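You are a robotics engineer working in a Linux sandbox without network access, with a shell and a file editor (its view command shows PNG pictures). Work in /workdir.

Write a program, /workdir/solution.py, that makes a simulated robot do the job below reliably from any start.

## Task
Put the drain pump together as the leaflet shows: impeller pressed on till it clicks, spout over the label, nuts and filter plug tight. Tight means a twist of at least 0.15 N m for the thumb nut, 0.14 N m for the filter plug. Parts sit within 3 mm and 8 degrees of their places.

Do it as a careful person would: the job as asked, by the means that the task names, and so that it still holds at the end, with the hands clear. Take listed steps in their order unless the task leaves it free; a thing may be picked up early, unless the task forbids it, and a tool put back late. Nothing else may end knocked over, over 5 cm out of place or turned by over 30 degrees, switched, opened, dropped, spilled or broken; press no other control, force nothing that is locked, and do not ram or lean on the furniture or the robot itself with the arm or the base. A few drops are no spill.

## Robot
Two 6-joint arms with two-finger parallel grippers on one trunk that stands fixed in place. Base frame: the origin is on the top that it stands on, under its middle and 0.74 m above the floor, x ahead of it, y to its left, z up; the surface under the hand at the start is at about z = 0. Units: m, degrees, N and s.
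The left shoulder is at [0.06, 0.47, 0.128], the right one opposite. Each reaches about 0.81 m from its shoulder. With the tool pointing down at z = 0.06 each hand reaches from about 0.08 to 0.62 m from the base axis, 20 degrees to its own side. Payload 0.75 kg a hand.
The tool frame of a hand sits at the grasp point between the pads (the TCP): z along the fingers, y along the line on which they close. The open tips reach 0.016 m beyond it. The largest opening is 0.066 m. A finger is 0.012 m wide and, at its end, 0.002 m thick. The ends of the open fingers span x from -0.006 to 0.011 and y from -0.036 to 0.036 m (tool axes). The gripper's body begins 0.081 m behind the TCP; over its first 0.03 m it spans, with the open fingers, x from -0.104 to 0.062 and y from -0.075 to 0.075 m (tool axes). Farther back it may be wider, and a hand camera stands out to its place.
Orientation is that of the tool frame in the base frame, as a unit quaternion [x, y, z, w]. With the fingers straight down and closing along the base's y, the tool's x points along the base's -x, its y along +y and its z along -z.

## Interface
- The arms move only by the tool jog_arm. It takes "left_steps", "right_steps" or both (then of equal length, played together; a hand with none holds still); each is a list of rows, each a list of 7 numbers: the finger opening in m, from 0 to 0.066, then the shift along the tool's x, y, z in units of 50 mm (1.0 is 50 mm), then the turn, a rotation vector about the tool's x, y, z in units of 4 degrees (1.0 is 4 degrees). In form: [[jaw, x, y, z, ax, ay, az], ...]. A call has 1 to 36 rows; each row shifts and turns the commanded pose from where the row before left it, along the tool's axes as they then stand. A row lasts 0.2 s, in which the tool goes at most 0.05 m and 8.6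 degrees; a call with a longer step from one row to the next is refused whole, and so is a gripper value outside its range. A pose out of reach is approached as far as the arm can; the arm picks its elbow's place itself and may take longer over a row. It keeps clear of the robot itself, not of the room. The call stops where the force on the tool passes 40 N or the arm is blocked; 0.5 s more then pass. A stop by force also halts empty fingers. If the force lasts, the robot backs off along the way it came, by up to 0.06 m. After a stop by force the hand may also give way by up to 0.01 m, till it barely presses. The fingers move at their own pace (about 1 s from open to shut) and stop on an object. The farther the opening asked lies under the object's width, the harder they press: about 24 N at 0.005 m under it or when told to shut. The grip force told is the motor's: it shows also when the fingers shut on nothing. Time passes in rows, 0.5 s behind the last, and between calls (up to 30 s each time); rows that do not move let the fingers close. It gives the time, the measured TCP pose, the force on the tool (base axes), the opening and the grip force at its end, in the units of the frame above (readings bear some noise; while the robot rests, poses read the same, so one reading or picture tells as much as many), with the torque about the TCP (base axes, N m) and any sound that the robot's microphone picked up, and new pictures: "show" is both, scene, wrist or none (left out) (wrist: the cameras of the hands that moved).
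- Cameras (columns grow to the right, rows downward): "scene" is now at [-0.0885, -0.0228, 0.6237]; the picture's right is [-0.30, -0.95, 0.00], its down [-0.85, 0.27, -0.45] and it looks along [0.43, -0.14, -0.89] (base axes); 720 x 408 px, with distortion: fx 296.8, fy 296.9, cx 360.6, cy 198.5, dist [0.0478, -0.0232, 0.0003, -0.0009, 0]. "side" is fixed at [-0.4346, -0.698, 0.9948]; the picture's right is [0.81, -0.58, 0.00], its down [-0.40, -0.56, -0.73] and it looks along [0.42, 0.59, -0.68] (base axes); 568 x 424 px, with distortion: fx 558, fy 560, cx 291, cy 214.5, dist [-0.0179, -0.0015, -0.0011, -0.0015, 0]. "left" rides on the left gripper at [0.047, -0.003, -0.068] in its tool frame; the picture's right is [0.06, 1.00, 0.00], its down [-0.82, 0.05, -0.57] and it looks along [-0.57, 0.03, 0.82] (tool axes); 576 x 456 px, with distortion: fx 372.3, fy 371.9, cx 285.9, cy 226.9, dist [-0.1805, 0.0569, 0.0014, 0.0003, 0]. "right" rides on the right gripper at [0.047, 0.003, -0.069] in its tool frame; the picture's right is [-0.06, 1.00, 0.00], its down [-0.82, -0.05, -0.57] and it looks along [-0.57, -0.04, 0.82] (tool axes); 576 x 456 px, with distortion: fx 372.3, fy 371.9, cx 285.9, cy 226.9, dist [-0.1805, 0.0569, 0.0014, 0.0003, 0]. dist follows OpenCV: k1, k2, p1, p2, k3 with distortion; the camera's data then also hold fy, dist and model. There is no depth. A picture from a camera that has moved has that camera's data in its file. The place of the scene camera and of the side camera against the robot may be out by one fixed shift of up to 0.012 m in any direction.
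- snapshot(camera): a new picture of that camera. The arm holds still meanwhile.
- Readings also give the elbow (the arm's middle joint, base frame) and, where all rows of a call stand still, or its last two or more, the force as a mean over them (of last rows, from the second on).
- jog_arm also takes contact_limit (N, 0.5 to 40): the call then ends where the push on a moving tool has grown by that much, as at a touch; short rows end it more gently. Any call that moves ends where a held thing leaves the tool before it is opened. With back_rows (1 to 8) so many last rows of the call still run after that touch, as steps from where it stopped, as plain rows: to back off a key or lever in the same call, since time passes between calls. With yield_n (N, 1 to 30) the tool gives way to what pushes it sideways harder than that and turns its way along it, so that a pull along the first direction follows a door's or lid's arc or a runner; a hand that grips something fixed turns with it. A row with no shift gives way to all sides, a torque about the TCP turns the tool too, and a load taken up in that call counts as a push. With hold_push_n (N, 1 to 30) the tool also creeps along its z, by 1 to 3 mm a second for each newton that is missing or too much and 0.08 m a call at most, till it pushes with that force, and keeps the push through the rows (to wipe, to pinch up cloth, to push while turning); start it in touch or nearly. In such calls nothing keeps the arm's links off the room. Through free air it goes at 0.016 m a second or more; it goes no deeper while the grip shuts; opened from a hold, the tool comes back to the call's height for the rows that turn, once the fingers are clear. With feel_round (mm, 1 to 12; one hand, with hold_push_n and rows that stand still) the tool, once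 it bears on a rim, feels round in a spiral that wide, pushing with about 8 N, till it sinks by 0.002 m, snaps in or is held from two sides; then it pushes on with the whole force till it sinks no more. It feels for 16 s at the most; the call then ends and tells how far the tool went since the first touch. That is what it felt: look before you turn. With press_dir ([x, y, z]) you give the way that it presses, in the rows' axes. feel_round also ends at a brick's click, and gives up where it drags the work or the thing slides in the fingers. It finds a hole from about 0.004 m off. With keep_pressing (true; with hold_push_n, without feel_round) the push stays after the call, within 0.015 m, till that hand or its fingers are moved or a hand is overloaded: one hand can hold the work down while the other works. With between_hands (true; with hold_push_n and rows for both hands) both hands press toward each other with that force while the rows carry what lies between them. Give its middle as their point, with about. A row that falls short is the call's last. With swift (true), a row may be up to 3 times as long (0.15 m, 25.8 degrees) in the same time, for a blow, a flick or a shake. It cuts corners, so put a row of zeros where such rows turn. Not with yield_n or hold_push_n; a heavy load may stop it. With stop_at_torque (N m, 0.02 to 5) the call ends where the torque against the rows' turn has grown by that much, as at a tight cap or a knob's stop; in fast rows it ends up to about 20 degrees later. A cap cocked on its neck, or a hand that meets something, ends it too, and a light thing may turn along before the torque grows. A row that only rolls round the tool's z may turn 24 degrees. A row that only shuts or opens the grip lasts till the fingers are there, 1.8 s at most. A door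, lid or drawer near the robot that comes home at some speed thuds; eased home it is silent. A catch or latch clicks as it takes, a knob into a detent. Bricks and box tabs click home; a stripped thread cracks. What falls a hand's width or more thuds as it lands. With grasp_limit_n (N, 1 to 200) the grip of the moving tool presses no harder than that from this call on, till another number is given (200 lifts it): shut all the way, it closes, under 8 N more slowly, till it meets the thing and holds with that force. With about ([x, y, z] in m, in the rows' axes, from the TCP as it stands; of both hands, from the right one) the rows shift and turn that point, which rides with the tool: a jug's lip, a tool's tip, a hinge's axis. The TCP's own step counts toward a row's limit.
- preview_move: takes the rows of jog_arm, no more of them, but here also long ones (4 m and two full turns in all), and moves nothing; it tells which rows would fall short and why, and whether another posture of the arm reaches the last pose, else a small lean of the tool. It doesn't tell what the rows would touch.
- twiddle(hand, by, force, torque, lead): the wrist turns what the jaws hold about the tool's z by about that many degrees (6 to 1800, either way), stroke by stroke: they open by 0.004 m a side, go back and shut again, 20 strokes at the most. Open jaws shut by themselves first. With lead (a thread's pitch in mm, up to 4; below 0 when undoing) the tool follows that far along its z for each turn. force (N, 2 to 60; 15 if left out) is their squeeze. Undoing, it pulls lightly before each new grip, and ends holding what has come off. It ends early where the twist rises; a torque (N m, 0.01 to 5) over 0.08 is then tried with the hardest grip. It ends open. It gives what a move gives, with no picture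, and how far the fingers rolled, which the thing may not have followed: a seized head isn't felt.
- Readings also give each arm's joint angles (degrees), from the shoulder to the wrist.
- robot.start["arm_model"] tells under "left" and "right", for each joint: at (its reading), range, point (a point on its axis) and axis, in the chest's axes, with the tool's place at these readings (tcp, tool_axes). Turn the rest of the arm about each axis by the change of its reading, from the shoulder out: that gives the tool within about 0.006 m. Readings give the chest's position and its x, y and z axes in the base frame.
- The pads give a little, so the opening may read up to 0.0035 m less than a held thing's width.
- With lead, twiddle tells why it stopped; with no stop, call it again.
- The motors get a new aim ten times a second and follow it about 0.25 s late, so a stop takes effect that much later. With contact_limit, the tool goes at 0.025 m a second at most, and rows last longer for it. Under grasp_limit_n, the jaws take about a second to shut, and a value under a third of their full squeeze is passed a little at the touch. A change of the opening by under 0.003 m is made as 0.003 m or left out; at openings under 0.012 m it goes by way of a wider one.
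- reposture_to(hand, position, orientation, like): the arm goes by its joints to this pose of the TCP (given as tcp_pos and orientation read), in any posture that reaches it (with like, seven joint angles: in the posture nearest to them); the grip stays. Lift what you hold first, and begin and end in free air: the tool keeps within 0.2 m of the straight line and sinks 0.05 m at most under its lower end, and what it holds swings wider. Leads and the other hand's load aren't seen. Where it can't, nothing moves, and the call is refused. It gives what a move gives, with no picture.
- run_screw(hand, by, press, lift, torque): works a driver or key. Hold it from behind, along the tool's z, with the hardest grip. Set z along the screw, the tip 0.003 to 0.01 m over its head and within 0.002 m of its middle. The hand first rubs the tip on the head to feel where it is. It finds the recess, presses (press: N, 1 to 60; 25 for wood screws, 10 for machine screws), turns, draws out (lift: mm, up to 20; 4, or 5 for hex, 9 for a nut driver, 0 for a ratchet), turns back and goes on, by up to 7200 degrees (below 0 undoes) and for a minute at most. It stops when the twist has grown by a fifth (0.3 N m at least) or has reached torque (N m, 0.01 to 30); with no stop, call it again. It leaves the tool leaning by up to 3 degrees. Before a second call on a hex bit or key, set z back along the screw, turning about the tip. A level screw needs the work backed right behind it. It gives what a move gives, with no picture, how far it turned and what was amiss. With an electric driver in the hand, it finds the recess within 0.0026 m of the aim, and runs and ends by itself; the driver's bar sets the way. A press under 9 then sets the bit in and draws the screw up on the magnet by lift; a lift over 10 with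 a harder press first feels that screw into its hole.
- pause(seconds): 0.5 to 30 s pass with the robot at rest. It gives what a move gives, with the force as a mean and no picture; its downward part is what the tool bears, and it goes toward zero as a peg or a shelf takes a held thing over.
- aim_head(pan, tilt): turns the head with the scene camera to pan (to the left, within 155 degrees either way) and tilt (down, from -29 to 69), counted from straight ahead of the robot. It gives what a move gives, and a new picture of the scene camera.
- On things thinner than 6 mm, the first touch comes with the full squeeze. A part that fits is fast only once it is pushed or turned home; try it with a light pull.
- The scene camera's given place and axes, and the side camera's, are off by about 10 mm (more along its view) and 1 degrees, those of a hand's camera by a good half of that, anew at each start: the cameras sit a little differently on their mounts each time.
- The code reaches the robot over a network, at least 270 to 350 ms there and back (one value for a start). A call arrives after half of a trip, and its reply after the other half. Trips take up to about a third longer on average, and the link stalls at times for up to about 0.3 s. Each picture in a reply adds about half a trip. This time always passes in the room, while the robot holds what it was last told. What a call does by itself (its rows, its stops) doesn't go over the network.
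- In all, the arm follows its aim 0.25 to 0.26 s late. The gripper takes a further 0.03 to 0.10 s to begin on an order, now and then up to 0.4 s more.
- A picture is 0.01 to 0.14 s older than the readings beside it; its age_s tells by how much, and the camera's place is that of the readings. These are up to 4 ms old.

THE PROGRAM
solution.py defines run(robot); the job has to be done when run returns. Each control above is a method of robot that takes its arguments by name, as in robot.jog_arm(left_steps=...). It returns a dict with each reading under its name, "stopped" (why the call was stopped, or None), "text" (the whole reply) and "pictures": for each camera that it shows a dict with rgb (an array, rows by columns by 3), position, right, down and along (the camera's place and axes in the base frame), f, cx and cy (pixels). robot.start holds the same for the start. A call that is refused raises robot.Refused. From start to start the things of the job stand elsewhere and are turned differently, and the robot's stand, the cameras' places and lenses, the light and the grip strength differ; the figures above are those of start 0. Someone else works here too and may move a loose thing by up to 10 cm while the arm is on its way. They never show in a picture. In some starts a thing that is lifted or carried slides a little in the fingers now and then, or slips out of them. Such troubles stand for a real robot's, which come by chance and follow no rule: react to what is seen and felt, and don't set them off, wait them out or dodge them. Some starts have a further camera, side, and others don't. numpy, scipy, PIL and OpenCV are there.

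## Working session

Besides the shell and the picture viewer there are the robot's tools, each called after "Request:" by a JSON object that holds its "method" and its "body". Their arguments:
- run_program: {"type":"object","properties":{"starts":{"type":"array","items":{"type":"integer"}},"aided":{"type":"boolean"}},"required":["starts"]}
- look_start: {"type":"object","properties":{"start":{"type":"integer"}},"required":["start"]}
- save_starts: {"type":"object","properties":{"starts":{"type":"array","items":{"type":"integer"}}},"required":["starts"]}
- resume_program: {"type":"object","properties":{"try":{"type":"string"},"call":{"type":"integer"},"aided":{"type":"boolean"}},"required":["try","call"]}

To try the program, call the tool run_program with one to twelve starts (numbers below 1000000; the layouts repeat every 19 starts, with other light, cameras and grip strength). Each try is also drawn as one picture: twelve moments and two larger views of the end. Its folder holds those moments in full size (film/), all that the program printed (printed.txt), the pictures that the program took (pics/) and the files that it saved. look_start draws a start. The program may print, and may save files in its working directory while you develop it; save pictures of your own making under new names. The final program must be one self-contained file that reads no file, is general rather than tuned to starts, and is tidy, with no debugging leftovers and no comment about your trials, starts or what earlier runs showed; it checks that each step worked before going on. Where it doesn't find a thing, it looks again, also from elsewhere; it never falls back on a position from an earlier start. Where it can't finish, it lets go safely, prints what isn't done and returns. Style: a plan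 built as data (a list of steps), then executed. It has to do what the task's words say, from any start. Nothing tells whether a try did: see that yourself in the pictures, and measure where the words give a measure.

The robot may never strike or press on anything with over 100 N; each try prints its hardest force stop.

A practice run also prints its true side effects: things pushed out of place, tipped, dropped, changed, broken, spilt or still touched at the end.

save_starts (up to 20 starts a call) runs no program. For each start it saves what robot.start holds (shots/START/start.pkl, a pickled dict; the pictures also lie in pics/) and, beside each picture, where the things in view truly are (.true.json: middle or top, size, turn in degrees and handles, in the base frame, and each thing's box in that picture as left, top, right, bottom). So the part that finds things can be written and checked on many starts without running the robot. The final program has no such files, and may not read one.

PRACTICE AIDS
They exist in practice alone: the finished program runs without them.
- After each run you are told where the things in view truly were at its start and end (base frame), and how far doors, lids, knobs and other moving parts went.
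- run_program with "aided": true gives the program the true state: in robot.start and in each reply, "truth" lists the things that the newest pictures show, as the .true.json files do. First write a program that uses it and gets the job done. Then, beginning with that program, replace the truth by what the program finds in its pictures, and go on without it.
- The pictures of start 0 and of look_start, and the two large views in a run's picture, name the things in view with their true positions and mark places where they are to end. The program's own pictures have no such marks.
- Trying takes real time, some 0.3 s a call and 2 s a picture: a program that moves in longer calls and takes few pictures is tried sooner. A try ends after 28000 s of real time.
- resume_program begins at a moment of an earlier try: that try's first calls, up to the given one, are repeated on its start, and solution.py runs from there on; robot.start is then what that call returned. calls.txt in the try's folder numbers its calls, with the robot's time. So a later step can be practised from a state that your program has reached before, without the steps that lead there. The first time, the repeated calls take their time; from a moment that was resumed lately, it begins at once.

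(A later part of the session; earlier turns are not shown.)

```bash
cd /workdir && cat src/60_hand.py src/70_bench.py
```

```text
DOWN = frame(axes=np.diag([-1.0, 1.0, -1.0]))
PINCH = frame((PAD, 0, TIP - 3))
SLACK = [0.7] * 3 + [0.2 * DEG] * 3


class Hand(Arm):
    """An arm in terms of where its tool truly is, as its camera has shown."""

    def __init__(self, link, belief, side):
        super().__init__(link, side)
        self.belief, self.inward = belief, -1 if side == "left" else 1
        self.names = self.offsets, self.slack, self.skew = [f"{side} {name}" for name in ("offsets", "slack", "skew")]
        belief.start(self.offsets, np.zeros(6), np.radians([1.5, 1, 1, 2.5, 2.5, 2.5]))
        belief.start(self.slack, np.zeros(6), SLACK)
        belief.start(self.skew, np.zeros(6), [5, 5, 8] + [0.5 * DEG] * 3)
        picture = Picture(link.reply["pictures"][side])
        self.given_mount = inverse(self.read_pose()) @ picture.camera
        self.load, self.hold, self.slip, self.guise = None, np.eye(4), f"{side} slip", f"{side} guise"
        self.quality = 0.0    # with which the load's shape last fitted a picture
        link.listeners.append(self.update)

    def update(self):
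        before, self.joints = self.joints, self.read_joints()
        self.belief.fade(self.slack, np.exp(-np.linalg.norm(self.joints - before) / (40 * DEG)), SLACK)

    def pose(self):
        return self.forward(self.joints + self.belief[self.offsets])[0] @ step(self.belief[self.slack])

    def mount(self):
        return self.given_mount @ step(self.belief[self.skew])

    def camera(self):
        return self.pose() @ self.mount()

    def held(self):
        """The pose of the load in the tool's frame."""
        return PINCH @ step(self.belief[self.slip]) @ inverse(PINCH) @ self.hold

    def take(self, part, hold):
        """Notes a new load. Its guise is the small error with which its shape fits the camera's pictures."""
        self.load, self.hold, self.quality = part, hold, 0.7
        part.lose()
        self.belief.start(self.slip, np.zeros(6), [0.7, 0.3, 0.6, 0.4 * DEG, 0.4 * DEG, 1.5 * DEG])
        tilt = 0.7 / max(part.shape.radius, part.shape.height)
        self.belief.start(self.guise, np.zeros(6), [0.25, 0.25, 0.4, tilt, tilt, 1e-3])

    def let_go(self):
        self.load.last = (self.pose() @ self.held())[:3, 3]
        self.load = None

    def hull(self):
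        """Points on the outside of the hand and its load, in the tool's frame."""
        points = hand_hull(max(self.jaw, self.opening()))
        return np.r_[points, carry(self.held(), skin(*self.load.shape.solids))] if self.load else points

    def foot(self):
        """The height of the load's foot."""
        return (self.pose() @ self.held())[2, 3]

    def tips(self):
        """The height of the fingertips."""
        return carry(self.pose(), (PAD, 0, TIP))[2]

    def vantage(self, point, distance, yaw=0.0, lean=0.0):
        """The pose from which the camera faces a point; a lean makes it look more steeply down."""
        pose = upright((0, 0, 0), yaw) @ frame(axes=rotation((0, lean, 0))) @ DOWN
        return shifted(pose, point - carry(pose @ self.given_mount, (0, 0, distance)))

    def opening(self):
        return 1000 * self.reading("grip_width")

    def path(self, poses):
        """The motors' angles for true poses of the tool."""
        offsets, back, path = self.belief[self.offsets], inverse(step(self.belief[self.slack])), [self.joints]
        for pose in poses:
            path.append(self.solve(pose @ back, path[-1] + offsets) - offsets)
        return path[1:]

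    def reaches(self, *goals):
        try:
            return bool(self.path(self.route(goals, 60.0)))
        except Trouble:
            return False

    def route(self, goals, stride):
        return [pose for start, goal in zip((self.pose(), *goals), goals) for pose in line(start, goal, stride)]

    def move(self, *goals, stride=25.0, **options):
        self.follow(self.path(self.route(goals, stride)), **options)

    def relax(self):
        """Takes back the push on whatever the tool touches."""
        self.move(self.pose(), learn=False)

    def approach(self, goal, tolerance=0.5, tries=5):
        """Comes down onto a pose, each time from the same side, until it stands close enough."""
        aside = unit(np.cross(UP, goal[:3, 3] - self.points[0]))
        for _ in range(tries):
            self.move(shifted(goal, 6 * UP + 2 * aside), stride=4)
            self.move(goal, stride=3)
            error = (self.pose() - goal)[:3, 3]
            if np.hypot(*error[:2]) < tolerance and abs(error[2]) < 1 + tolerance:
                break
        note("approach", _ + 1, error)  # dev

    def rise(self, by, stride=8.0):
        self.move(shifted(self.pose(), by * UP), stride=stride, learn=False)

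    def grip(self, opening, **options):
        self.jaw = opening
        self.send([self.aim], **options)

    def shut(self, force):
        """Closes the fingers, and waits till they have stopped."""
        before = np.inf
        while self.opening() < before - 0.7:
            before = self.opening()
            self.grip(0, grasp_limit_n=force)

    def play(self, rows, **options):
        try:
            super().play(rows, **options)
        finally:
            self.feel_load()

    def feel_load(self):
        if self.load and self.opening() < 1.5:
            name = self.load.name
            self.let_go()
            raise Trouble(f"the {name} has slipped out of the fingers")

    def picture(self):
        """A picture of the hand's camera, with the fingers masked."""
        picture = self.link.picture(self.side)
        self.feel_load()
        self.mask(picture)
        return picture

    def mask(self, picture):
        for shadow in finger_shadows(self.opening()):
            corners = picture.pixels(carry(inverse(self.mount()), shadow))
            cv2.fillPoly(picture.hidden, [corners.astype(np.int32)], 1.0)
        picture.hidden = cv2.dilate(picture.hidden, np.ones((7, 7)))

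    def find_fingers(self, picture):
        """Learns how the camera sits on the hand."""
        picture.hidden[:] = 0
        edges = finger_outline(self.opening())
        expectation = self.belief.expect(lambda: inverse(self.mount()), [self.skew], 60)
        match = locate(picture, lambda pose: edges, *expectation[:2])
        if match.quality > 0.6:
            self.belief.learn(expectation, match)
        self.mask(picture)
        note("fingers", self.side, match.quality, self.belief[self.skew][:3])  # dev
        return match.quality > 0.6


# ---------------------------------------------------------------- finding things

SLIDE = [1.5, 0.3, 2.5, 1 * DEG, 4 * DEG, 3 * DEG]    # how a load may shift in the fingers


class Thing:
    """A thing on the table or on its carrier."""

    def __init__(self, belief, name, shape):
        self.belief, self.name, self.shape = belief, name, shape
        self.known, self.carrier, self.axes = False, None, np.eye(3)
        self.turns = 0.0                 # by which it has been screwed down
        self.first = self.last = None    # where it was when it was first and last lost sight of

    def names(self):
        return [self.name] + (self.carrier.names() if self.carrier else [])

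    def put(self, pose, across, up, yaw, tilt=0.0, carrier=None):
        """Sets where the thing is, and how unsure that is in mm and degrees."""
        self.belief.start(self.name, [*pose[:3, 3], 0, 0, 0], np.sqrt(spread(across, across, up, tilt, yaw).diagonal()))
        self.known, self.carrier, self.axes = True, carrier, pose[:3, :3]

    def doubt(self, across, yaw):
        self.belief.loosen(self.name, [across, across, 0, 0, 0, yaw * DEG])

    def lose(self):
        self.last, self.known, self.carrier, self.turns = self.place(), False, None, 0.0
        self.first = self.last if self.first is None else self.first

    def set_height(self, height):
        self.belief[self.name][2] = height

    def local(self):
        return frame(self.belief[self.name][:3], rotation(self.belief[self.name][3:]) @ self.axes)

    def pose(self):
        return self.carrier.pose() @ self.local() if self.carrier else self.local()

    def place(self):
        return self.pose()[:3, 3]

    def stands(self):
        return tilt_of(self.pose()) < DEG


class Bench:
    """The things of the job, and what the cameras tell of them."""

    def __init__(self, link, belief):
        self.link, self.belief = link, belief
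        self.motor = Thing(belief, "motor", MOTOR)
        self.boards = {side: Thing(belief, f"{side} board", BOARD) for side in ("left", "right")}
        self.parts = {}

    def things(self):
        return [thing for thing in (self.motor, *self.parts.values()) if thing.known]

    def stands(self):
        """The stands on the boards, as solids and pose: they are where their parts were first found."""
        return [([part.shape.stand], frame((*(part.place() if part.first is None else part.first)[:2], BOARD_TOP)))
                for part in self.parts.values() if part.shape.stand and (part.known or part.first is not None)]

    def headroom(self):
        """A height that clears everything."""
        return 20 + max([STUD_TOP] + [thing.place()[2] + thing.shape.height for thing in self.things()])

    def ceiling(self, points):
        """The height at which each of these points clears what is known to lie below it."""
        heights = np.full(len(points), 38.0)
        for solids, pose in [(thing.shape.solids, thing.pose()) for thing in self.things()] + self.stands():
            for solid in solids:
                outside = carry(pose, skin(solid))
                middle = (outside.min(0) + outside.max(0))[:2] / 2
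                near = np.linalg.norm(points[:, :2] - middle, axis=1) < np.linalg.norm(outside[:, :2] - middle, axis=1).max() + 18
                heights[near] = np.maximum(heights[near], outside[:, 2].max() + 15)
        return heights

    def crowding(self, points, part):
        """How much other things are in the way of these points."""
        others = [(thing.shape.solids, thing.pose()) for thing in self.things() if thing is not part]
        others += [(solids, pose) for solids, pose in self.stands() if np.linalg.norm((pose[:3, 3] - part.place())[:2]) > 10]
        return sum(weight * solid.holds(carry(inverse(pose), points), margin).any()
                   for solids, pose in others for solid in solids for margin, weight in ((0, 9), (2, 3), (5, 1)))

    def free_spot(self, side):
        """The spot of a board that is farthest from everything on it."""
        taken = [(thing.place(), thing.shape.radius) for thing in self.things()]
        taken += [(pose[:3, 3], solids[0].radius) for solids, pose in self.stands()]
        spots = carry(self.boards[side].pose(), [(x, y, 0) for x in range(-60, 61, 20) for y in range(-60, 61, 20)])
        return max(spots, key=lambda spot: min(np.linalg.norm((spot - place)[:2]) - radius for place, radius in taken))

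    def survey(self, picture):
        """Finds the boards and the motor in a picture of the scene camera."""
        def best(shape, centre, reach, gap, least):
            back = inverse(picture.camera)
            matches = [locate(picture, seen_as(shape.solids), back @ pose, spread(10, 10, 10, 1.2, 6), 3)
                       for pose in sweep(picture, picture.camera, shape, centre, reach, lambda spots: 0, gap)]
            note("survey", np.array([match.score for match in matches]))  # dev
            poses = [picture.camera @ match.pose for match in sorted(matches, key=lambda match: -match.score)
                     if match.score > least]
            return [upright(pose[:3, 3] * (1, 1, 0), yaw_of(pose)) for pose in poses]

        boards = best(BOARD, (250, 0), 450, 5, 0.6)[:2]
        if len(boards) < 2:
            return False
        middle = (boards[0] + boards[1])[:2, 3] / 2
        motors = best(MOTOR, middle, 100, 3, 0.48) or best(MOTOR, middle, 350, 3, 0.48)
        if not motors:
            return False
        self.motor.put(motors[0], 15, 0.3, 2)
        for board, pose in zip(self.boards.values(), sorted(boards, key=lambda pose: -pose[1, 3])):
            board.put(upright(pose[:3, 3], wrap(yaw_of(pose), BOARD.period)), 15, 0.3, 2)
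        return True

    def screens(self, hand, thing):
        """What may hide a thing from the hand's camera."""
        back, place = inverse(hand.camera()), (hand.pose() if thing is hand.load else thing.pose())[:3, 3]
        near = [(other.shape.solids, back @ other.pose()) for other in self.things() if other is not thing
                and np.linalg.norm(other.place() - place) < other.shape.radius + thing.shape.radius + 50]
        near += [(solids, back @ pose) for solids, pose in self.stands() if np.linalg.norm(pose[:3, 3] - place) < 70]
        if thing is hand.load:
            near.append(([Fingers(hand.opening())], inverse(hand.mount())))
        elif hand.load:
            near.append((hand.load.shape.solids, inverse(hand.mount()) @ hand.held()))
        return near

    @staticmethod
    def in_view(hand, picture, thing):
        return picture.shows(picture.pixels(carry(inverse(hand.camera()), thing.place()))[None])[0]

    def observe(self, hand, picture, thing, least=0.45):
        """Looks for a thing where it is expected, and learns from it if it is there."""
        expectation = self.belief.expect(lambda: inverse(hand.camera()) @ thing.pose(), hand.names + thing.names(),
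                                         thing.shape.radius)
        outline = seen_as(thing.shape.solids, self.screens(hand, thing))
        match = locate(picture, outline, *expectation[:2])
        good = match.quality > least and match.seen > 0.12
        show(picture, outline(match.pose), match.pose, f"{thing.name} {match.quality:.2f}")  # dev
        note("see", thing.name, "q", match.quality, "seen", match.seen, "d", unstep(inverse(expectation[0]) @ match.pose) / [1, 1, 1, DEG, DEG, DEG], "" if good else "MISSED")  # dev
        if good:
            self.belief.learn(expectation, match)
        return good

    def askew(self, hand, picture, thing):
        """How a thing lies shifted and tilted against its expected pose; None if it is not there."""
        prior, outline = inverse(hand.camera()) @ thing.pose(), seen_as(thing.shape.solids, self.screens(hand, thing))
        play = thing.shape.radius / 10
        match = locate(picture, outline, prior, spread(min(play, 2), min(play, 2), 2.5, min(2 * play, 4), 8 if thing.shape.period else 0.1))
        show(picture, outline(match.pose), match.pose, f"askew {match.quality:.2f}")  # dev
        note("askew", thing.name, "q", match.quality, "seen", match.seen)  # dev
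        return unstep(inverse(prior) @ match.pose) if match.quality > 0.45 and match.seen > 0.12 else None

    def track(self, hand, picture, thing):
        """Observes a loose thing that may have been nudged."""
        for across, yaw in ((0.3, 0.2), (3, 2), (10, 6)):
            thing.doubt(across, yaw if thing.shape.period or not thing.stands() else 0)
            if self.observe(hand, picture, thing, 0.45 if across < 1 else 0.52):
                return True
        return False

    def observe_load(self, hand, picture, least=0.35):
        """Sees how the load sits in the fingers, and whether it has slid there."""
        shape, picture = hand.load.shape, copy(picture)
        picture.hidden = np.zeros_like(picture.hidden)
        outline = seen_as(shape.solids, self.screens(hand, hand.load))

        def look(belief):
            hand.belief = belief
            expectation = belief.expect(lambda: inverse(hand.mount()) @ hand.held() @ step(belief[hand.guise]),
                                        [hand.skew, hand.slip, hand.guise], shape.radius)
            hand.belief = self.belief
            return expectation, locate(picture, outline, *expectation[:2])

        looser = deepcopy(self.belief)
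        looser.loosen(hand.slip, SLIDE)
        (expectation, match), slid = look(self.belief), look(looser)
        note("held", hand.load.name, "q", match.quality, slid[1].quality, "score", match.score, slid[1].score)  # dev
        if match.quality < 0.72 * hand.quality and slid[1].score > match.score + 0.1 and slid[1].quality > least:
            self.belief.loosen(hand.slip, SLIDE)
            expectation, match = slid
        good = match.quality > least
        show(picture, outline(match.pose), match.pose, f"held {match.quality:.2f}")  # dev
        if good:
            self.belief.learn(expectation, match)
            hand.quality = match.quality
        note("   slip", self.belief[hand.slip] / [1, 1, 1, DEG, DEG, DEG], "guise", self.belief[hand.guise] / [1, 1, 1, DEG, DEG, DEG], "SLID" if match is slid[1] else "", "" if good else "MISSED")  # dev
        return good

    def ground(self, spots):
        """The height at which a thing would lie at these spots."""
        levels = [(board, BOARD.solids[0]) for board in self.boards.values()]
        levels += [(self.motor, MOTOR_BASE), (self.motor, MOTOR_FLANGE)]
        height = np.zeros(np.shape(spots)[:-1])
        for thing, block in levels:
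            if thing.known:
                over = (np.abs(carry(inverse(thing.pose()), spots)[..., :2]) < block.high[:2]).all(-1)
                height = np.maximum(height, over * block.high[2])
        return height

    def search(self, hand, picture, part, centre, reach, least=0.5):
        """Looks for a part all over an area."""
        camera, back, shape = hand.camera(), inverse(hand.camera()), part.shape
        lift, turn = np.mean(shape.rests), 8 if shape.period else 0.1

        def fitted(pose):
            stand = [([shape.stand], back @ frame((*pose[:2, 3], BOARD_TOP)))] if shape.stand else []
            return locate(picture, seen_as(shape.solids, stand), back @ pose, spread(4, 4, 1 + lift, 0.7, turn), 3)

        def best(poses):
            matches = [fitted(pose) for pose in poses]
            note("search", part.name, [f'{m.score:.2f}@{(camera @ m.pose)[:2, 3].round()}' for m in matches][:4])  # dev
            match = max(matches, key=lambda match: match.score)
            pose = camera @ match.pose
            return match.score, np.array([*pose[:2, 3], self.ground(pose[:3, 3]) + lift]), yaw_of(pose)

        taken = [other for other in self.things() if other is not part and other.shape is shape]
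        poses = [pose for pose in sweep(picture, camera, shape, centre, reach, lambda spots: self.ground(spots) + lift,
                                        max(3, shape.radius / 9))
                 if all(np.linalg.norm((pose[:3, 3] - other.place())[:2]) > shape.radius for other in taken)]
        if not poses:
            return False
        score, place, yaw = best(poses)
        if shape.period:
            score, place, yaw = best(upright(place, yaw + by) for by in np.arange(0, shape.period, 30 * DEG))
        if score < least:
            return False
        part.put(upright(place, yaw), 6, 0.5 + lift, turn)
        part.known = self.observe(hand, picture, part)
        return part.known
```

```bash
cd /workdir && sed -n 1,330p src/80_job.py
```

```text
# ---------------------------------------------------------------- the job

@dataclass
class Grip:
    """How a part is taken."""
    height: float             # of the fingertips over its foot
    width: float
    force: float = 200.0
    gap: float = 16.0         # how much wider the fingers open
    yaw: float = 0.0          # of the hand against the part, where the part is not round
    aside: float = 0.0        # of the fingertips from its axis, along the line on which they close

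    def opening(self):
        return min(self.width + self.gap, WIDEST)

    def tool(self, place, yaw):
        return upright(place, yaw) @ frame((0, self.aside, self.height)) @ DOWN @ frame((-PAD, 0, -TIP))


@dataclass
class Press:
    """How the fingertips push a part home."""
    opening: float
    home: float               # the height of its foot there
    click: bool = False


@dataclass
class Hook:
    """How a close-fitting disc or ring gets past the spigot's rim: tilted, its low edge first, then sideways."""
    tilt: float
    start: float              # its offset toward the low side as it goes down
    end: float                # and when that edge is drawn against the spigot
    up: float                 # how high over the flange it is drawn
    nudge: tuple              # opening, height and distance from the axis of fingertips that touch it where it has caught


@dataclass
class Thread:
    """How a part is screwed down, stroke by stroke."""
    height: float             # of the fingertips over its foot
    sweep: float              # of one stroke
    pitch: float
    turns: float              # from the thread's start to where it bears
    off: float                # of its axis from the wrist's, along the tool's x
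    notch: float              # by which it is tightened between two readings of the twist
    lean: float = 0.0         # of the hand, away from the housing
    sink: float = 0.0         # of the hand's aim in a stroke, to keep the pump down on the table
    squeeze: float = 200.0    # while it is tightened; the fingers slip before the thread could strip


@dataclass
class Fitting:
    """A part and its place in the motor's frame. Its foot meets the pump at the height `rim`,
    is let go at `drop` and then lies at `seat`."""
    name: str
    shape: Shape
    board: str                # on which it lies at first
    side: str                 # of the hand that puts it on
    grip: Grip
    rim: float
    drop: float
    seat: float
    at: tuple = (0.0, 0.0)
    guide: str = None         # the part whose axis it goes onto
    yaw: float = 0.0          # of the hand against the motor
    lean: float = 0.0         # of the part toward the side on which it is held
    hook: Hook = None
    press: Press = None
    thread: Thread = None


TIGHT = 0.26     # N m: the twist that is asked for, and a margin for the noise of its reading


class Job:
    def __init__(self, robot, fittings):
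        self.link, self.belief = Link(robot), Belief()
        self.hands = {side: Hand(self.link, self.belief, side) for side in ("left", "right")}
        self.bench = Bench(self.link, self.belief)
        self.motor, self.parts, self.fittings = self.bench.motor, self.bench.parts, fittings
        self.parts.update({fitting.name: Thing(self.belief, fitting.name, fitting.shape) for fitting in fittings})
        self.hand = None      # the one at work

    # ------------------------------------------------------------ getting about

    def loose(self):
        """The parts of this hand's board that are not yet on the pump."""
        parts = [self.parts[fitting.name] for fitting in self.fittings if fitting.board == self.hand.side]
        return [part for part in parts if not part.carrier and part is not self.hand.load]

    def least_height(self, pose, low=False):
        """The height at which the hand clears everything in this pose. A load is carried low."""
        points = carry(pose, self.hand.hull())
        low = (low or self.hand.load) and all(thing.known for thing in (self.motor, *self.loose()))
        return pose[2, 3] + ((self.bench.ceiling(points) if low else self.bench.headroom()) - points[:, 2]).max()

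    def lifted(self, pose, low=False):
        return shifted(pose, max(self.least_height(pose, low) - pose[2, 3], 0) * UP)

    def way_to(self, goal):
        """Poses that lead to the goal over whatever lies between, with ramps where the height changes."""
        start = self.hand.pose()
        if np.linalg.norm((goal - start)[:2, 3]) < 15:
            return line(start, goal, 12)
        way = [start, *line(start, goal, 16 if self.hand.load else 24)]
        places, least = np.array([pose[:3, 3] for pose in way]), np.array([self.least_height(pose) for pose in way])
        least[[0, -1]] = np.maximum(least, places[:, 2])[[0, -1]]
        heights = (least - np.linalg.norm(places[:, None, :2] - places[:, :2], axis=2)).max(1)
        return [shifted(pose, (height - pose[2, 3]) * UP) for pose, height in zip(way, heights)] + [goal]

    def within_reach(self, goal):
        way, back = self.way_to(goal), inverse(self.bench.boards["left"].pose())
        return (not TRUNK.holds(goal[:3, 3], 0) and self.hand.reaches(*way)
                and not any(EASEL.holds(carry(back @ pose, self.hand.hull()), 0).any() for pose in way[1:]))

    def travel(self, goal):
        self.hand.move(*self.way_to(goal))

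    def face(self, point, distance, yaw, lean=0.0, low=False):
        """A picture of a point from this side, or None where the arm does not reach."""
        vantage = self.lifted(self.hand.vantage(point, distance, self.hand.inward * yaw * DEG, lean * DEG), low)
        if not self.within_reach(vantage):
            return None
        self.travel(vantage)
        return self.hand.picture()

    def clear_out(self):
        self.hand.move(self.lifted(self.hand.pose()), stride=8, learn=False)

    def park(self):
        hand = self.hand
        rest = shifted(DOWN, (230, -340 * hand.inward, 220))
        self.clear_out()
        hand.move(rest, learn=False)
        hand.reposture(hand.joints)
        self.hand = None

    def survey(self):
        start = self.link.robot.start["pictures"]
        for side, self.hand in self.hands.items():
            self.hand.find_fingers(Picture(start[side]))
            self.park()
        if self.bench.survey(Picture(start["scene"])):
            return
        for pan, tilt in ((0, 62), (12, 55), (-12, 55), (0, 45)):
            if self.bench.survey(Picture(self.link.call("aim_head", pan=pan, tilt=tilt)["pictures"]["scene"])):
                return
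        raise Trouble("the motor and the boards are not in sight")

    def use(self, side):
        """Brings a hand in. Its looks at the motor from three sides tell where both of them truly are."""
        if self.hand is self.hands[side] and self.motor.known:
            return self.hand
        if self.hand:
            self.park()
        hand = self.hand = self.hands[side]
        place, self.motor.known = self.motor.place(), False
        looks = 0
        for yaw, lean, distance in ((60, 15, 220), (90, 0, 190), (20, 25, 190), (20, 0, 190), (60, 0, 290), (0, 0, 290)):
            picture = self.face(place + FLANGE * UP, distance, yaw, lean)
            if picture is None:
                continue
            hand.find_fingers(picture)
            if self.bench.track(hand, picture, self.motor) or self.bench.search(hand, picture, self.motor, place, 130):
                place, self.motor.known, looks = self.motor.place(), True, looks + 1
            if looks == 3:
                break
        if not looks:
            raise Trouble("the motor is not in sight")
        return hand

    def look_at_pump(self):
        picture = self.hand.picture()
        if not self.bench.track(self.hand, picture, self.motor):
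            self.motor.known = False
            raise Trouble("the motor is not where it was")
        if self.hand.load:
            self.bench.observe_load(self.hand, picture)
        return picture

    # ------------------------------------------------------------ taking a part

    def find(self, part):
        """Looks where the part should be and, if it is not there, round about."""
        hand, bench = self.hand, self.bench
        board = bench.boards[hand.side]
        loose = self.loose() + [part] * (part not in self.loose())
        views = [(board.place(), 0), (board.place(), 50), (self.motor.place(), 60)]
        if part.last is not None:
            views.insert(0, (part.last, 60))
        views += [(anchor.place() + (x, y, 0), 30) for anchor in (self.motor, board)
                  for x, y in ((130, 0), (-110, 0), (0, 130), (0, -130))]
        hand.jaw = WIDEST
        for centre, yaw in views:
            centre = np.array([*centre[:2], bench.ground(centre)])
            picture = self.face(centre, 270, yaw, 15)
            if picture is None:
                continue
            for anchor in (board, self.motor):
                if np.linalg.norm((anchor.place() - centre)[:2]) < 140:
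                    bench.track(hand, picture, anchor)
            for other in loose:
                if other.known and (other is part or bench.in_view(hand, picture, other)) and not bench.track(hand, picture, other):
                    other.lose()
            for other in loose:
                if not other.known:
                    bench.search(hand, picture, other, centre, 140)
            if part.known:
                return
        raise Trouble(f"the {part.name} is not in sight")

    def roomiest(self, fitting, place, yaws, best):
        """Of these yaws of the hand at a part, the one that leaves it the most room, and is near the best."""
        hull = hand_hull(fitting.grip.opening())

        def cost(yaw):
            tool = fitting.grip.tool(place, yaw)
            return (self.bench.crowding(carry(tool, hull), self.parts[fitting.name]) + abs(wrap(yaw - best))
                    + 100 * (not self.within_reach(tool)))

        return min(yaws, key=cost)

    def grip_yaw(self, fitting):
        """The yaw of the hand against the part."""
        part = self.parts[fitting.name]
        own, best = yaw_of(part.pose()), yaw_of(self.bench.boards[self.hand.side].pose())
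        if part.shape is IMPELLER:
            yaws = best + wrap(own + fitting.grip.yaw - best, 90 * DEG) + np.radians([0, 90, -90])
        elif part.shape is HOUSING:
            yaws, best = own + np.radians(np.arange(-60, 181, 20)), own
        else:
            yaws = best + np.radians(np.arange(-105, 106, 15))
        return self.roomiest(fitting, part.place(), yaws, best) - own

    def pick(self, fitting):
        hand, part, grip = self.hand, self.parts[fitting.name], fitting.grip
        self.find(part)
        anchor = min((self.motor, self.bench.boards[hand.side]), key=lambda thing: np.linalg.norm(thing.place() - part.place()))
        hand.jaw = grip.opening()
        yaw = self.grip_yaw(fitting)
        note("pick", part.name, part.place(), "yaw", (yaw + yaw_of(part.pose())) / DEG, truth(self, part.name))  # dev

        def over(up):
            return shifted(grip.tool(part.place(), yaw_of(part.pose()) + yaw), up * UP)

        def look():
            picture, before = hand.picture(), part.place()
            anchor.doubt(0.3, 0.2)
            self.bench.observe(hand, picture, anchor)
            if not self.bench.track(hand, picture, part):
                part.lose()
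            if not part.known or np.linalg.norm((part.place() - before)[:2]) > 8:
                raise Trouble(f"the {part.name} is not where it was")

        for up in (45, 8):
            self.travel(over(part.shape.height - grip.height + up))
            look()
        hand.approach(over(3), 1.0)
        look()
        hand.approach(over(0), 0.8)
        hand.shut(grip.force)
        hold = inverse(hand.pose()) @ part.pose()
        note("grip", hand.opening(), hand.reading("gripper_force"), hold[:3, 3])  # dev
        if abs(hand.opening() - grip.width) > 4.5:
            raise Trouble(f"the fingers have not closed on the {part.name}")
        hold[1, 3] = -grip.aside
        hand.take(part, hold)
        self.bench.observe_load(hand, hand.picture())
        hand.rise(32, stride=5)
        self.bench.observe_load(hand, hand.picture())

    def set_down(self, fitting, spot):
        hand, back = self.hand, inverse(self.hand.held())
        spot = np.array([*spot[:2], self.bench.ground(spot)])
        yaw = self.roomiest(fitting, spot, np.radians(np.arange(-90, 91, 30)), 0)
        goal = upright(spot, yaw + yaw_of(DOWN) - yaw_of(back)) @ back
        self.travel(shifted(goal, 12 * UP))
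        hand.move(shifted(goal, -0.5 * UP), stride=1.5, learn=False)
        hand.relax()
        self.open_and_leave(hand.opening() + 10)

    def pass_over(self, fitting):
        """Stands a part on the table, before or behind the motor, where the other hand reaches it."""
        if not self.use(fitting.board).load:
            self.pick(fitting)
        x = self.motor.place()[0]
        self.set_down(fitting, np.array([x + np.copysign(108, 215 - x), 0, 0]))

    def open_and_leave(self, opening):
        hand = self.hand
        if hand.load:
            hand.let_go()
        hand.grip(min(opening, WIDEST))
        self.clear_out()

    # ------------------------------------------------------------ putting it on

    def over(self, fitting, foot, miss=(0, 0), tilt=0.0):
        """The tool's pose that holds the load over its place, with its foot at this height."""
        motor, back = self.motor.pose(), inverse(self.hand.held())
        axis = self.parts[fitting.guide].place() if fitting.guide else carry(motor, (*fitting.at, 0))
        place = (*(axis[:2] + miss), foot)
        if fitting.shape is HOUSING:
            return upright(place, yaw_of(motor)) @ back
        return (upright(place, yaw_of(motor) + fitting.yaw) @ frame(axes=rotation((-fitting.lean, tilt, 0)))
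                @ upright((0, 0, 0), yaw_of(DOWN) - yaw_of(back)) @ back)

    def report(self, fitting, tag):  # dev
        hand = self.hand  # dev
        held = hand.pose() @ hand.held()  # dev
        note(tag, "load", held[:3, 3] - self.motor.place(), "tilt", held[:2, 2] / DEG, "F", hand.reading("contact_force"), "w", hand.opening(), truth(self, fitting.name))  # dev

    def hover(self, fitting):
        self.travel(self.lifted(self.over(fitting, fitting.rim)))
        self.look_at_pump()
        for up, tolerance in ((12, 3.0), (3, 1.0)):
            self.hand.approach(self.over(fitting, fitting.rim + up), tolerance)
            self.look_at_pump()
            self.report(fitting, "hover")  # dev

    def enter(self, fitting):
        """Lowers the load past the rim; where it bears on the rim, it tries again a little aside."""
        hand, depth = self.hand, min(5, fitting.rim - fitting.drop + 1)
        for attempt in range(8):
            miss = (attempt > 1) * 0.8 * np.array([np.cos(2.4 * attempt), np.sin(2.4 * attempt)])
            hand.approach(self.over(fitting, fitting.rim + 2, miss))
            hand.move(self.over(fitting, fitting.rim - depth, miss), stride=1.5, learn=False)
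```

```bash
cd /workdir && sed -n 330,620p src/80_job.py; cat dev/hooks.py
```

```text
            hand.move(self.over(fitting, fitting.rim - depth, miss), stride=1.5, learn=False)
            self.look_at_pump()
            self.report(fitting, "enter")  # dev
            if hand.foot() < fitting.rim - depth / 2:
                return
        raise Trouble(f"the {fitting.name} does not go on")

    def lower(self, fitting):
        hand, push = self.hand, 0
        while hand.foot() > fitting.drop + 1.5 and push < 7:
            before = hand.foot()
            hand.move(self.over(fitting, max(before - (3 if push else 16), fitting.drop - 0.5)), stride=1.5, learn=False, push=push)
            push += 2 * (hand.foot() > before - 1.5)
            self.report(fitting, f"lower {push}")  # dev
        if hand.foot() > fitting.drop + 3:
            raise Trouble(f"the {fitting.name} is stuck on its way down")

    def hook_in(self, fitting):
        hand, hook = self.hand, fitting.hook
        low_side = upright((0, 0, 0), yaw_of(self.motor.pose()) + fitting.yaw)[:2, 0]
        floor = fitting.seat + fitting.shape.radius * np.sin(hook.tilt)

        def tilted(up, offset):
            return self.over(fitting, floor + up, offset * low_side, hook.tilt)

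        hand.move(tilted(6, hook.start), stride=3, learn=False)
        self.look_at_pump()
        hand.approach(tilted(hook.up, hook.start), 0.7, tries=3)
        self.report(fitting, "hook")  # dev
        for up in (hook.up, -0.5):
            hand.move(tilted(up, hook.end), stride=0.7, learn=False)
            self.report(fitting, "hook")  # dev

    def nudge(self, fitting, lean):
        """Slides a part that has caught on the spigot's rim off it; `lean` is the turn by which it is tilted."""
        hand, (opening, height, distance) = self.hand, fitting.hook.nudge
        way = np.sign(fitting.hook.end) * unit(np.cross(lean, UP))
        yaw = hand.inward * 30 * DEG + wrap(np.arctan2(way[1], way[0]) - hand.inward * 30 * DEG, 180 * DEG)

        def behind(gap):
            return Grip(height, opening).tool(self.motor.place() - (distance + gap) * way, yaw)

        hand.jaw = opening
        self.travel(shifted(behind(4), 15 * UP))
        self.look_at_pump()
        hand.approach(behind(4), 1.0)
        hand.move(behind(-5), stride=1, learn=False)
        note("nudged", hand.reading("contact_force"), (hand.pose() - behind(0))[:3, 3] @ way)  # dev
        hand.move(behind(3), stride=2, learn=False)
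        self.clear_out()

    def sits(self, fitting, yaw=0.0):
        """Sees whether a part that has left the fingers lies at its place."""
        hand, part = self.hand, self.parts[fitting.name]
        place = carry(self.motor.pose(), (*fitting.at, fitting.seat + part.shape.height / 2))
        for turn in (0, 35, 0, 35) if fitting.hook else (0, 35):
            hand.jaw, facing = WIDEST, yaw_of(self.motor.pose()) + hand.inward * turn * DEG
            self.travel(self.lifted(hand.vantage(place, 130, facing)))
            picture = self.look_at_pump()
            part.put(upright((*fitting.at, fitting.seat), yaw), 1.0, 2.5, 8 if part.shape.period else 0.1, carrier=self.motor)
            off = self.bench.askew(hand, picture, part)
            note("placed", part.name, off if off is None else off / [1, 1, 1, DEG, DEG, DEG], truth(self, part.name))  # dev
            caught = off is not None and fitting.hook and off[2] + part.shape.radius * np.hypot(*off[3:5]) > 3
            if off is not None and not caught and np.hypot(*off[:2]) < 2.5 and off[2] < (5 if fitting.press else 2):
                self.bench.observe(hand, picture, part)
                if not fitting.press:
                    part.set_height(fitting.seat)
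                return True
            part.lose()
            if caught:
                self.nudge(fitting, self.motor.axes @ part.axes @ off[3:])
        return False

    def fit(self, fitting):
        """Puts a part on the pump, unless it is there."""
        hand, part = self.use(fitting.side), self.parts[fitting.name]
        if part.carrier:
            return
        if not hand.load:
            place = carry(self.motor.pose(), (*fitting.at, 0))
            if part.last is not None and np.linalg.norm((part.last - place)[:2]) < 10 and self.sits(fitting):
                return
            self.pick(fitting)
        self.hover(fitting)
        if fitting.drop < fitting.rim:
            self.enter(fitting)
            self.lower(fitting)
        if fitting.hook:
            self.hook_in(fitting)
        else:
            hand.relax()
        yaw = yaw_of(inverse(self.motor.pose()) @ hand.pose() @ hand.held())
        self.open_and_leave(fitting.grip.width + (5 if fitting.grip.aside else 8))
        if not self.sits(fitting, yaw):
            raise Trouble(f"the {fitting.name} is not at its place")

    def press(self, fitting):
        """Puts a part on and pushes it home with the fingertips, harder and harder."""
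        self.fit(fitting)
        hand, part, press = self.hand, self.parts[fitting.name], fitting.press
        home, heard = press.home + part.shape.height, len(self.link.sounds)

        def tips_at(height):
            axis = self.parts[fitting.guide].place()[:2]
            return upright((*axis, height), yaw_of(self.motor.pose())) @ DOWN @ frame((-PAD, 0, -TIP))

        def clicked():
            return any("snap" in sound or "click" in sound for sound in self.link.sounds[heard:])

        top = part.place()[2] + part.shape.height
        hand.jaw = press.opening
        self.travel(tips_at(top + 15))
        self.look_at_pump()
        hand.approach(tips_at(top + 4), 0.7)
        push, stalls = 0, 0
        while push < 34 and not clicked() and (press.click or stalls < 3):
            before = hand.tips()
            hand.move(tips_at(before - (1.5 if push else 3)), stride=1.5, learn=False, push=push)
            if hand.tips() > before - 0.6:
                push, stalls = push + 2.5, stalls + (hand.tips() < home + 1.5)
            note("press", push, hand.tips(), hand.reading("contact_force"), truth(self, part.name))  # dev
            if hand.tips() < home - 4:
                part.lose()
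                raise Trouble(f"the {part.name} is not under the fingers")
        depth = hand.tips()
        self.open_and_leave(press.opening)
        if depth > home + 2 or press.click and not clicked():
            raise Trouble(f"the {part.name} has not gone home")
        part.set_height(press.home)

    # ------------------------------------------------------------ screwing it down

    def stroke_start(self, fitting, up=0.0):
        thread = fitting.thread
        foot = fitting.seat - thread.pitch * min(self.parts[fitting.name].turns, thread.turns)
        place = carry(self.motor.pose(), (*fitting.at, foot + thread.height + up))
        return (upright(place, yaw_of(self.motor.pose()) + fitting.yaw) @ frame(axes=rotation((0, -thread.lean, 0)))
                @ DOWN @ upright((0, 0, 0), -thread.sweep / 2) @ frame((-thread.off, 0, -TIP)))

    def straddle(self, fitting):
        """Sets the open fingers round a part, for the start of a stroke."""
        hand = self.hand
        hand.jaw = fitting.grip.width + 8
        if np.linalg.norm((hand.pose() - self.stroke_start(fitting))[:3, 3]) > 8:
            self.travel(self.lifted(self.stroke_start(fitting)))
            self.look_at_pump()
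            hand.move(self.stroke_start(fitting, fitting.shape.height - fitting.thread.height + 5), stride=6)
        self.look_at_pump()
        hand.approach(self.stroke_start(fitting), 0.8)
        hand.relax()

    def stroke(self, fitting, steps, force, limit):
        """One stroke. It is cut short where the twist passes the limit, and tells whether it was."""
        hand, part, thread = self.hand, self.parts[fitting.name], fitting.thread
        wide, turned, tight = hand.jaw, 0.0, False
        twists = []  # dev
        while turned < 0.999 * thread.sweep and not tight:
            sink = [] if turned or not thread.sink else [(0, thread.sink, 0)]
            hand.twirl((0, 0, 0), *sink, (0, 0, thread.sweep / steps), (0, 0, 0), grasp_limit_n=force)
            turned, twist, width = turned + thread.sweep / steps, hand.twist(), hand.opening()
            twists.append(twist)  # dev
            if twist > limit:
                hand.twirl((0, 0, 0))
                tight = (twist + hand.twist()) / 2 > limit
        torque = hand.reading("wrist_torque")  # dev
        hand.twirl((wide, -thread.sink, 0), (wide, 0, 0), (wide, 0, -turned))
        hand.drag = max(hand.drag - 0.1 * (hand.twist() + 2 * hand.drag), 0)
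        note("stroke", np.array(twists), torque, width, part.turns, truth(self, part.name), truth(self, "housing")[-7:], truth(self, "motor")[-17:], "drag", hand.drag)  # dev
        if abs(width - fitting.grip.width) > 4:
            if not self.sits(fitting):
                raise Trouble(f"the {part.name} is gone")
            raise Trouble(f"the fingers have not closed on the {part.name}")
        part.turns += 0.94 * turned / (360 * DEG)
        part.set_height(fitting.seat - thread.pitch * min(part.turns, thread.turns))
        return tight

    def strokes(self, fitting, *how):
        """Makes one stroke after the other, and sets the hand anew now and then or where it has crept."""
        hand = self.use(fitting.side)
        while True:
            self.straddle(fitting)
            for _ in range(14):
                yield self.stroke(fitting, *how)
                if np.linalg.norm((hand.pose() - self.stroke_start(fitting))[:3, 3]) > 3.5:
                    break

    def run_down(self, fitting):
        """Puts a part on and screws it down lightly, till shortly before it bears."""
        part = self.parts[fitting.name]
        if not part.carrier:
            self.fit(fitting)
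        for _ in self.strokes(fitting, 1, 8, np.inf):
            if part.turns > fitting.thread.turns - 0.55:
                return

    def tighten(self, fitting):
        """Screws on with a hard grip, till two strokes meet the full twist."""
        part, thread, count = self.parts[fitting.name], fitting.thread, 0
        end = part.turns + thread.turns / 2
        for tight in self.strokes(fitting, round(thread.sweep / thread.notch), thread.squeeze, TIGHT):
            count += tight
            if count == 2:
                return
            if part.turns > end:
                raise Trouble(f"the {part.name} does not get tight")

    # ------------------------------------------------------------ after trouble

    def recover(self, regrip):
        """Takes the hand clear; a load stays in it, or is stood on the board to be taken anew."""
        hand = self.hand
        if hand and hand.load:
            self.clear_out()
            if regrip:
                fitting = next(fitting for fitting in self.fittings if fitting.name == hand.load.name)
                self.set_down(fitting, self.bench.free_spot(hand.side))
        elif hand:
            hand.relax()
            self.open_and_leave(hand.opening() + 8 if hand.jaw == 0 else hand.jaw)

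    def retire(self):
        if self.hand:
            self.recover(regrip=True)
            self.hand.jaw = WIDEST
            self.park()


NUT_THREAD = Thread(7.5, 36 * DEG, 1.0, 5.9, 1.5, 6 * DEG, lean=6 * DEG)
PLUG_THREAD = Thread(30, 100 * DEG, 3.0, 2.15, 0.5, 4 * DEG, sink=4.0, squeeze=22)
FITTINGS = ROTOR_IN, PLATE_ON, SEAL_ON, IMPELLER_ON, GASKET_ON, HOUSING_ON, RIGHT_NUT, LEFT_NUT, PLUG_IN = [
    Fitting("rotor", ROTOR, "left", "left", Grip(37, 8), FLANGE, 26, 26),
    Fitting("bearing plate", PLATE, "left", "left", Grip(6.5, 21), 86, 65, 56, guide="rotor",
            hook=Hook(5 * DEG, -0.5, 4.0, 2.4, (10, 67, 15.9))),
    Fitting("seal", SEAL, "left", "left", Grip(2.5, 19, force=5), 86, 81.5, 80.5, guide="rotor", press=Press(11, 69)),
    Fitting("impeller", IMPELLER, "left", "left", Grip(6.5, 17, gap=12, yaw=45 * DEG), 86, 79.5, 79, guide="rotor",
            press=Press(5, 78, click=True)),
    Fitting("gasket", GASKET, "left", "left", Grip(1.8, 7.4, force=20, aside=30.8), 63, 63, 55.6, yaw=-90 * DEG, lean=3 * DEG,
            hook=Hook(8 * DEG, 2.0, -5.0, 1.8, (30, 57.5, 37.8))),
    Fitting("housing", HOUSING, "right", "right", Grip(49, 40.2, gap=18), STUD_TOP, 63.4, 63.4),
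    Fitting("right nut", NUT, "right", "right", Grip(6.5, 24), STUD_TOP, 75, 75, (0, -STUD_SPAN), yaw=90 * DEG, thread=NUT_THREAD),
    Fitting("left nut", NUT, "right", "left", Grip(6.5, 24), STUD_TOP, 75, 75, (0, STUD_SPAN), yaw=-90 * DEG, thread=NUT_THREAD),
    Fitting("filter plug", PLUG, "right", "right", Grip(30, 43), 129.4, 108, 108, yaw=45 * DEG, thread=PLUG_THREAD),
]

# Both nuts are run down before either is tightened: one alone would tip the housing over the gasket.
PLAN = [
    ("find the motor and the boards", Job.survey),
    ("put the rotor in", Job.fit, ROTOR_IN),
    ("put the bearing plate on", Job.fit, PLATE_ON),
    ("push the seal on", Job.press, SEAL_ON),
    ("press the impeller on till it clicks", Job.press, IMPELLER_ON),
    ("lay the gasket on", Job.fit, GASKET_ON),
    ("put the housing on, its spout over the label", Job.fit, HOUSING_ON),
    ("run the right nut down", Job.run_down, RIGHT_NUT),
    ("pass the left nut to the left hand", Job.pass_over, LEFT_NUT),
    ("run the left nut down", Job.run_down, LEFT_NUT),
    ("tighten the left nut", Job.tighten, LEFT_NUT),
    ("tighten the right nut", Job.tighten, RIGHT_NUT),
    ("go over the left nut again", Job.tighten, LEFT_NUT),
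    ("screw the filter plug in", Job.run_down, PLUG_IN),
    ("tighten the filter plug", Job.tighten, PLUG_IN),
]
TRIES = 6


def attempt(job, title, action, *arguments):
    """Carries out a step, and tries it again after trouble. Tells whether it is done."""
    for count in range(TRIES):
        try:
            if count:
                job.recover(regrip=count % 2 == 0)
            action(job, *arguments)
            return True
        except Trouble as trouble:
            print(f"{title}: {trouble}")
            note("TROUBLE", title, trouble)  # dev
    return False


def run(robot):
    job = Job(robot, FITTINGS)
    for index, step_of_plan in enumerate(PLAN):
        checkpoint(job, index)  # dev
        if not attempt(job, *step_of_plan):
            print("Not done:", "; ".join(title for title, *_ in PLAN[index:]))
            break
    else:
        print("The pump is put together.")
    attempt(job, "take the hand clear", Job.retire)

import pickle,time,traceback,os
np.set_printoptions(precision=2,suppress=True,linewidth=220)
DEV={'calls':[],'shots':0,'out':'.'}
def note(*a):
    with open(DEV['out']+'/log.txt','a') as f: print(f"[{len(DEV['calls'])}]",*[f'{x:.2f}' if isinstance(x,(float,np.floating)) else x for x in a],file=f)
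def trace(*a):
    with open(DEV['out']+'/trace.txt','a') as f: print(f"[{len(DEV['calls'])}]",*a,file=f)
class Saver(pickle.Pickler):
    def persistent_id(s,o):
        if isinstance(o,Recorder): return 'robot'
        return s.names.get(id(o))
def checkpoint(job,index):
    with open(f"{DEV['out']}/state_{index}.pkl",'wb') as f:
        p=Saver(f);p.names={id(v):k for k,v in globals().items() if isinstance(v,type) and v.__module__==Saver.__module__ or isinstance(v,Shape)}
        p.dump((job,DEV.get('base',0)+len(DEV['calls'])))
    note('=== step',index,'call',DEV.get('base',0)+len(DEV['calls']),'t',job.link.reply['t'])
def restore(path,robot):
    class U(pickle.Unpickler):
        def persistent_load(s,k): return robot if k=='robot' else globals()[k]
    job,DEV['base']=U(open(path,'rb')).load();print('restored',job.link.reply['t'],robot.start['t']);return job
def overlay(pic,items,scale=1.5,rot=True,text=None):
    im=np.clip((pic.root/16)**2-4,0,255).astype(np.uint8)[:,:,::-1]
    im=cv2.resize(im,None,fx=scale,fy=scale,interpolation=cv2.INTER_CUBIC)
    for edges,pose in items:
        if not len(edges.points): continue
        px,n,off,st,sh=pic.nearest_edges(edges,pose,2)
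        for q,o,s,h,w in zip(px,off,st,sh,edges.weights):
            if h and w: cv2.circle(im,tuple(np.round(((q+.5)*scale-.5)*16).astype(int)),int(11*scale),(0,255,0) if s>.25 and abs(o)<1 else (255,0,255),-1,cv2.LINE_AA,4)
    if rot: im=im[::-1,::-1].copy()
    if text: cv2.putText(im,text,(4,16),0,.5,(255,255,0),1,cv2.LINE_AA)
    return im
def tile(ims,cols,out='/workdir/pics/m.png'):
    h=max(i.shape[0] for i in ims);w=max(i.shape[1] for i in ims)
    W=np.zeros((h*((len(ims)+cols-1)//cols),w*cols,3),np.uint8)
    for k,i in enumerate(ims): W[k//cols*h:k//cols*h+i.shape[0],k%cols*w:k%cols*w+i.shape[1]]=i
    cv2.imwrite(out,W)
def show(pic,edges,pose,text):
    if not hasattr(pic,'items'): pic.items=[];pic.text=f"{len(DEV['calls'])}";pic.n=len(DEV['calls'])
    pic.items.append((edges,pose));pic.text+=' '+text
    cv2.imwrite(f"{DEV['out']}/ov_{pic.n:04d}.jpg",overlay(pic,pic.items,1.25,pic.width<600,pic.text),[1,90])
class Recorder:
    def __init__(s,robot): s.r=robot;s.start=robot.start;s.Refused=robot.Refused
    def __getattr__(s,name):
        if name.startswith('__'): raise AttributeError(name)
        def call(**k):
            try: reply=getattr(s.r,name)(**k)
            except s.Refused as e:
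                DEV['calls'].append((name,k,str(e)));raise
            DEV['calls'].append((name,k,reply));return reply
        return call
def pack(reply):
    if isinstance(reply,str) or not reply.get('pictures'): return reply
    return {**reply,'pictures':{c:{**p,'rgb':cv2.imencode('.png',p['rgb'])[1]} for c,p in reply['pictures'].items()}}
def unpack(reply):
    if isinstance(reply,str) or not reply.get('pictures'): return reply
    return {**reply,'pictures':{c:{**p,'rgb':cv2.imdecode(p['rgb'],1)} for c,p in reply['pictures'].items()}}
def recorded(fn):
    def run(robot):
        try: fn(Recorder(robot))
        except Exception: print(traceback.format_exc())
        pickle.dump((pack(robot.start),[(n,k,pack(r)) for n,k,r in DEV['calls']]),open('rec.pkl','wb'))
    return run
def truth(job,name):
    T=job.link.reply.get('truth',[]);M=[t for t in T if t['name']=='pump motor']
    o=np.array(M[0]['centre'])*[1,1,0] if M else 0
    return ' | '.join(f"TRUE {'rel' if M else 'abs'} {(1000*(np.array(t['centre'])-o))[:2].round()} z {(1000*np.array(t['foot_top_z'])).round()} yaw {t['yaw']} tilt {t['tilt']}" for t in T if name.split()[-1] in t['name'] and 'board' not in t['name'] and not ('nut' in name and t['foot_top_z'][0]<0.012))


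def resumed(path,first,last=99):
    def run(robot):
        job=restore('/workdir/runs/'+path+f'/state_{first}.pkl',robot);job.fittings=FITTINGS
        for h in job.hands.values(): h.__dict__.setdefault('drag',0.02);h.inward=-1 if h.side=='left' else 1
        for p in job.parts.values(): p.__dict__.setdefault('turns',0.0)
        for index in range(first,min(last+1,len(PLAN))):
            if index>first: checkpoint(job,index)
            if not attempt(job,*PLAN[index]): print('NOT DONE',PLAN[index][0]);return
        checkpoint(job,index+1)
        if last>=len(PLAN): attempt(job,'clear',Job.retire)
    return run
```

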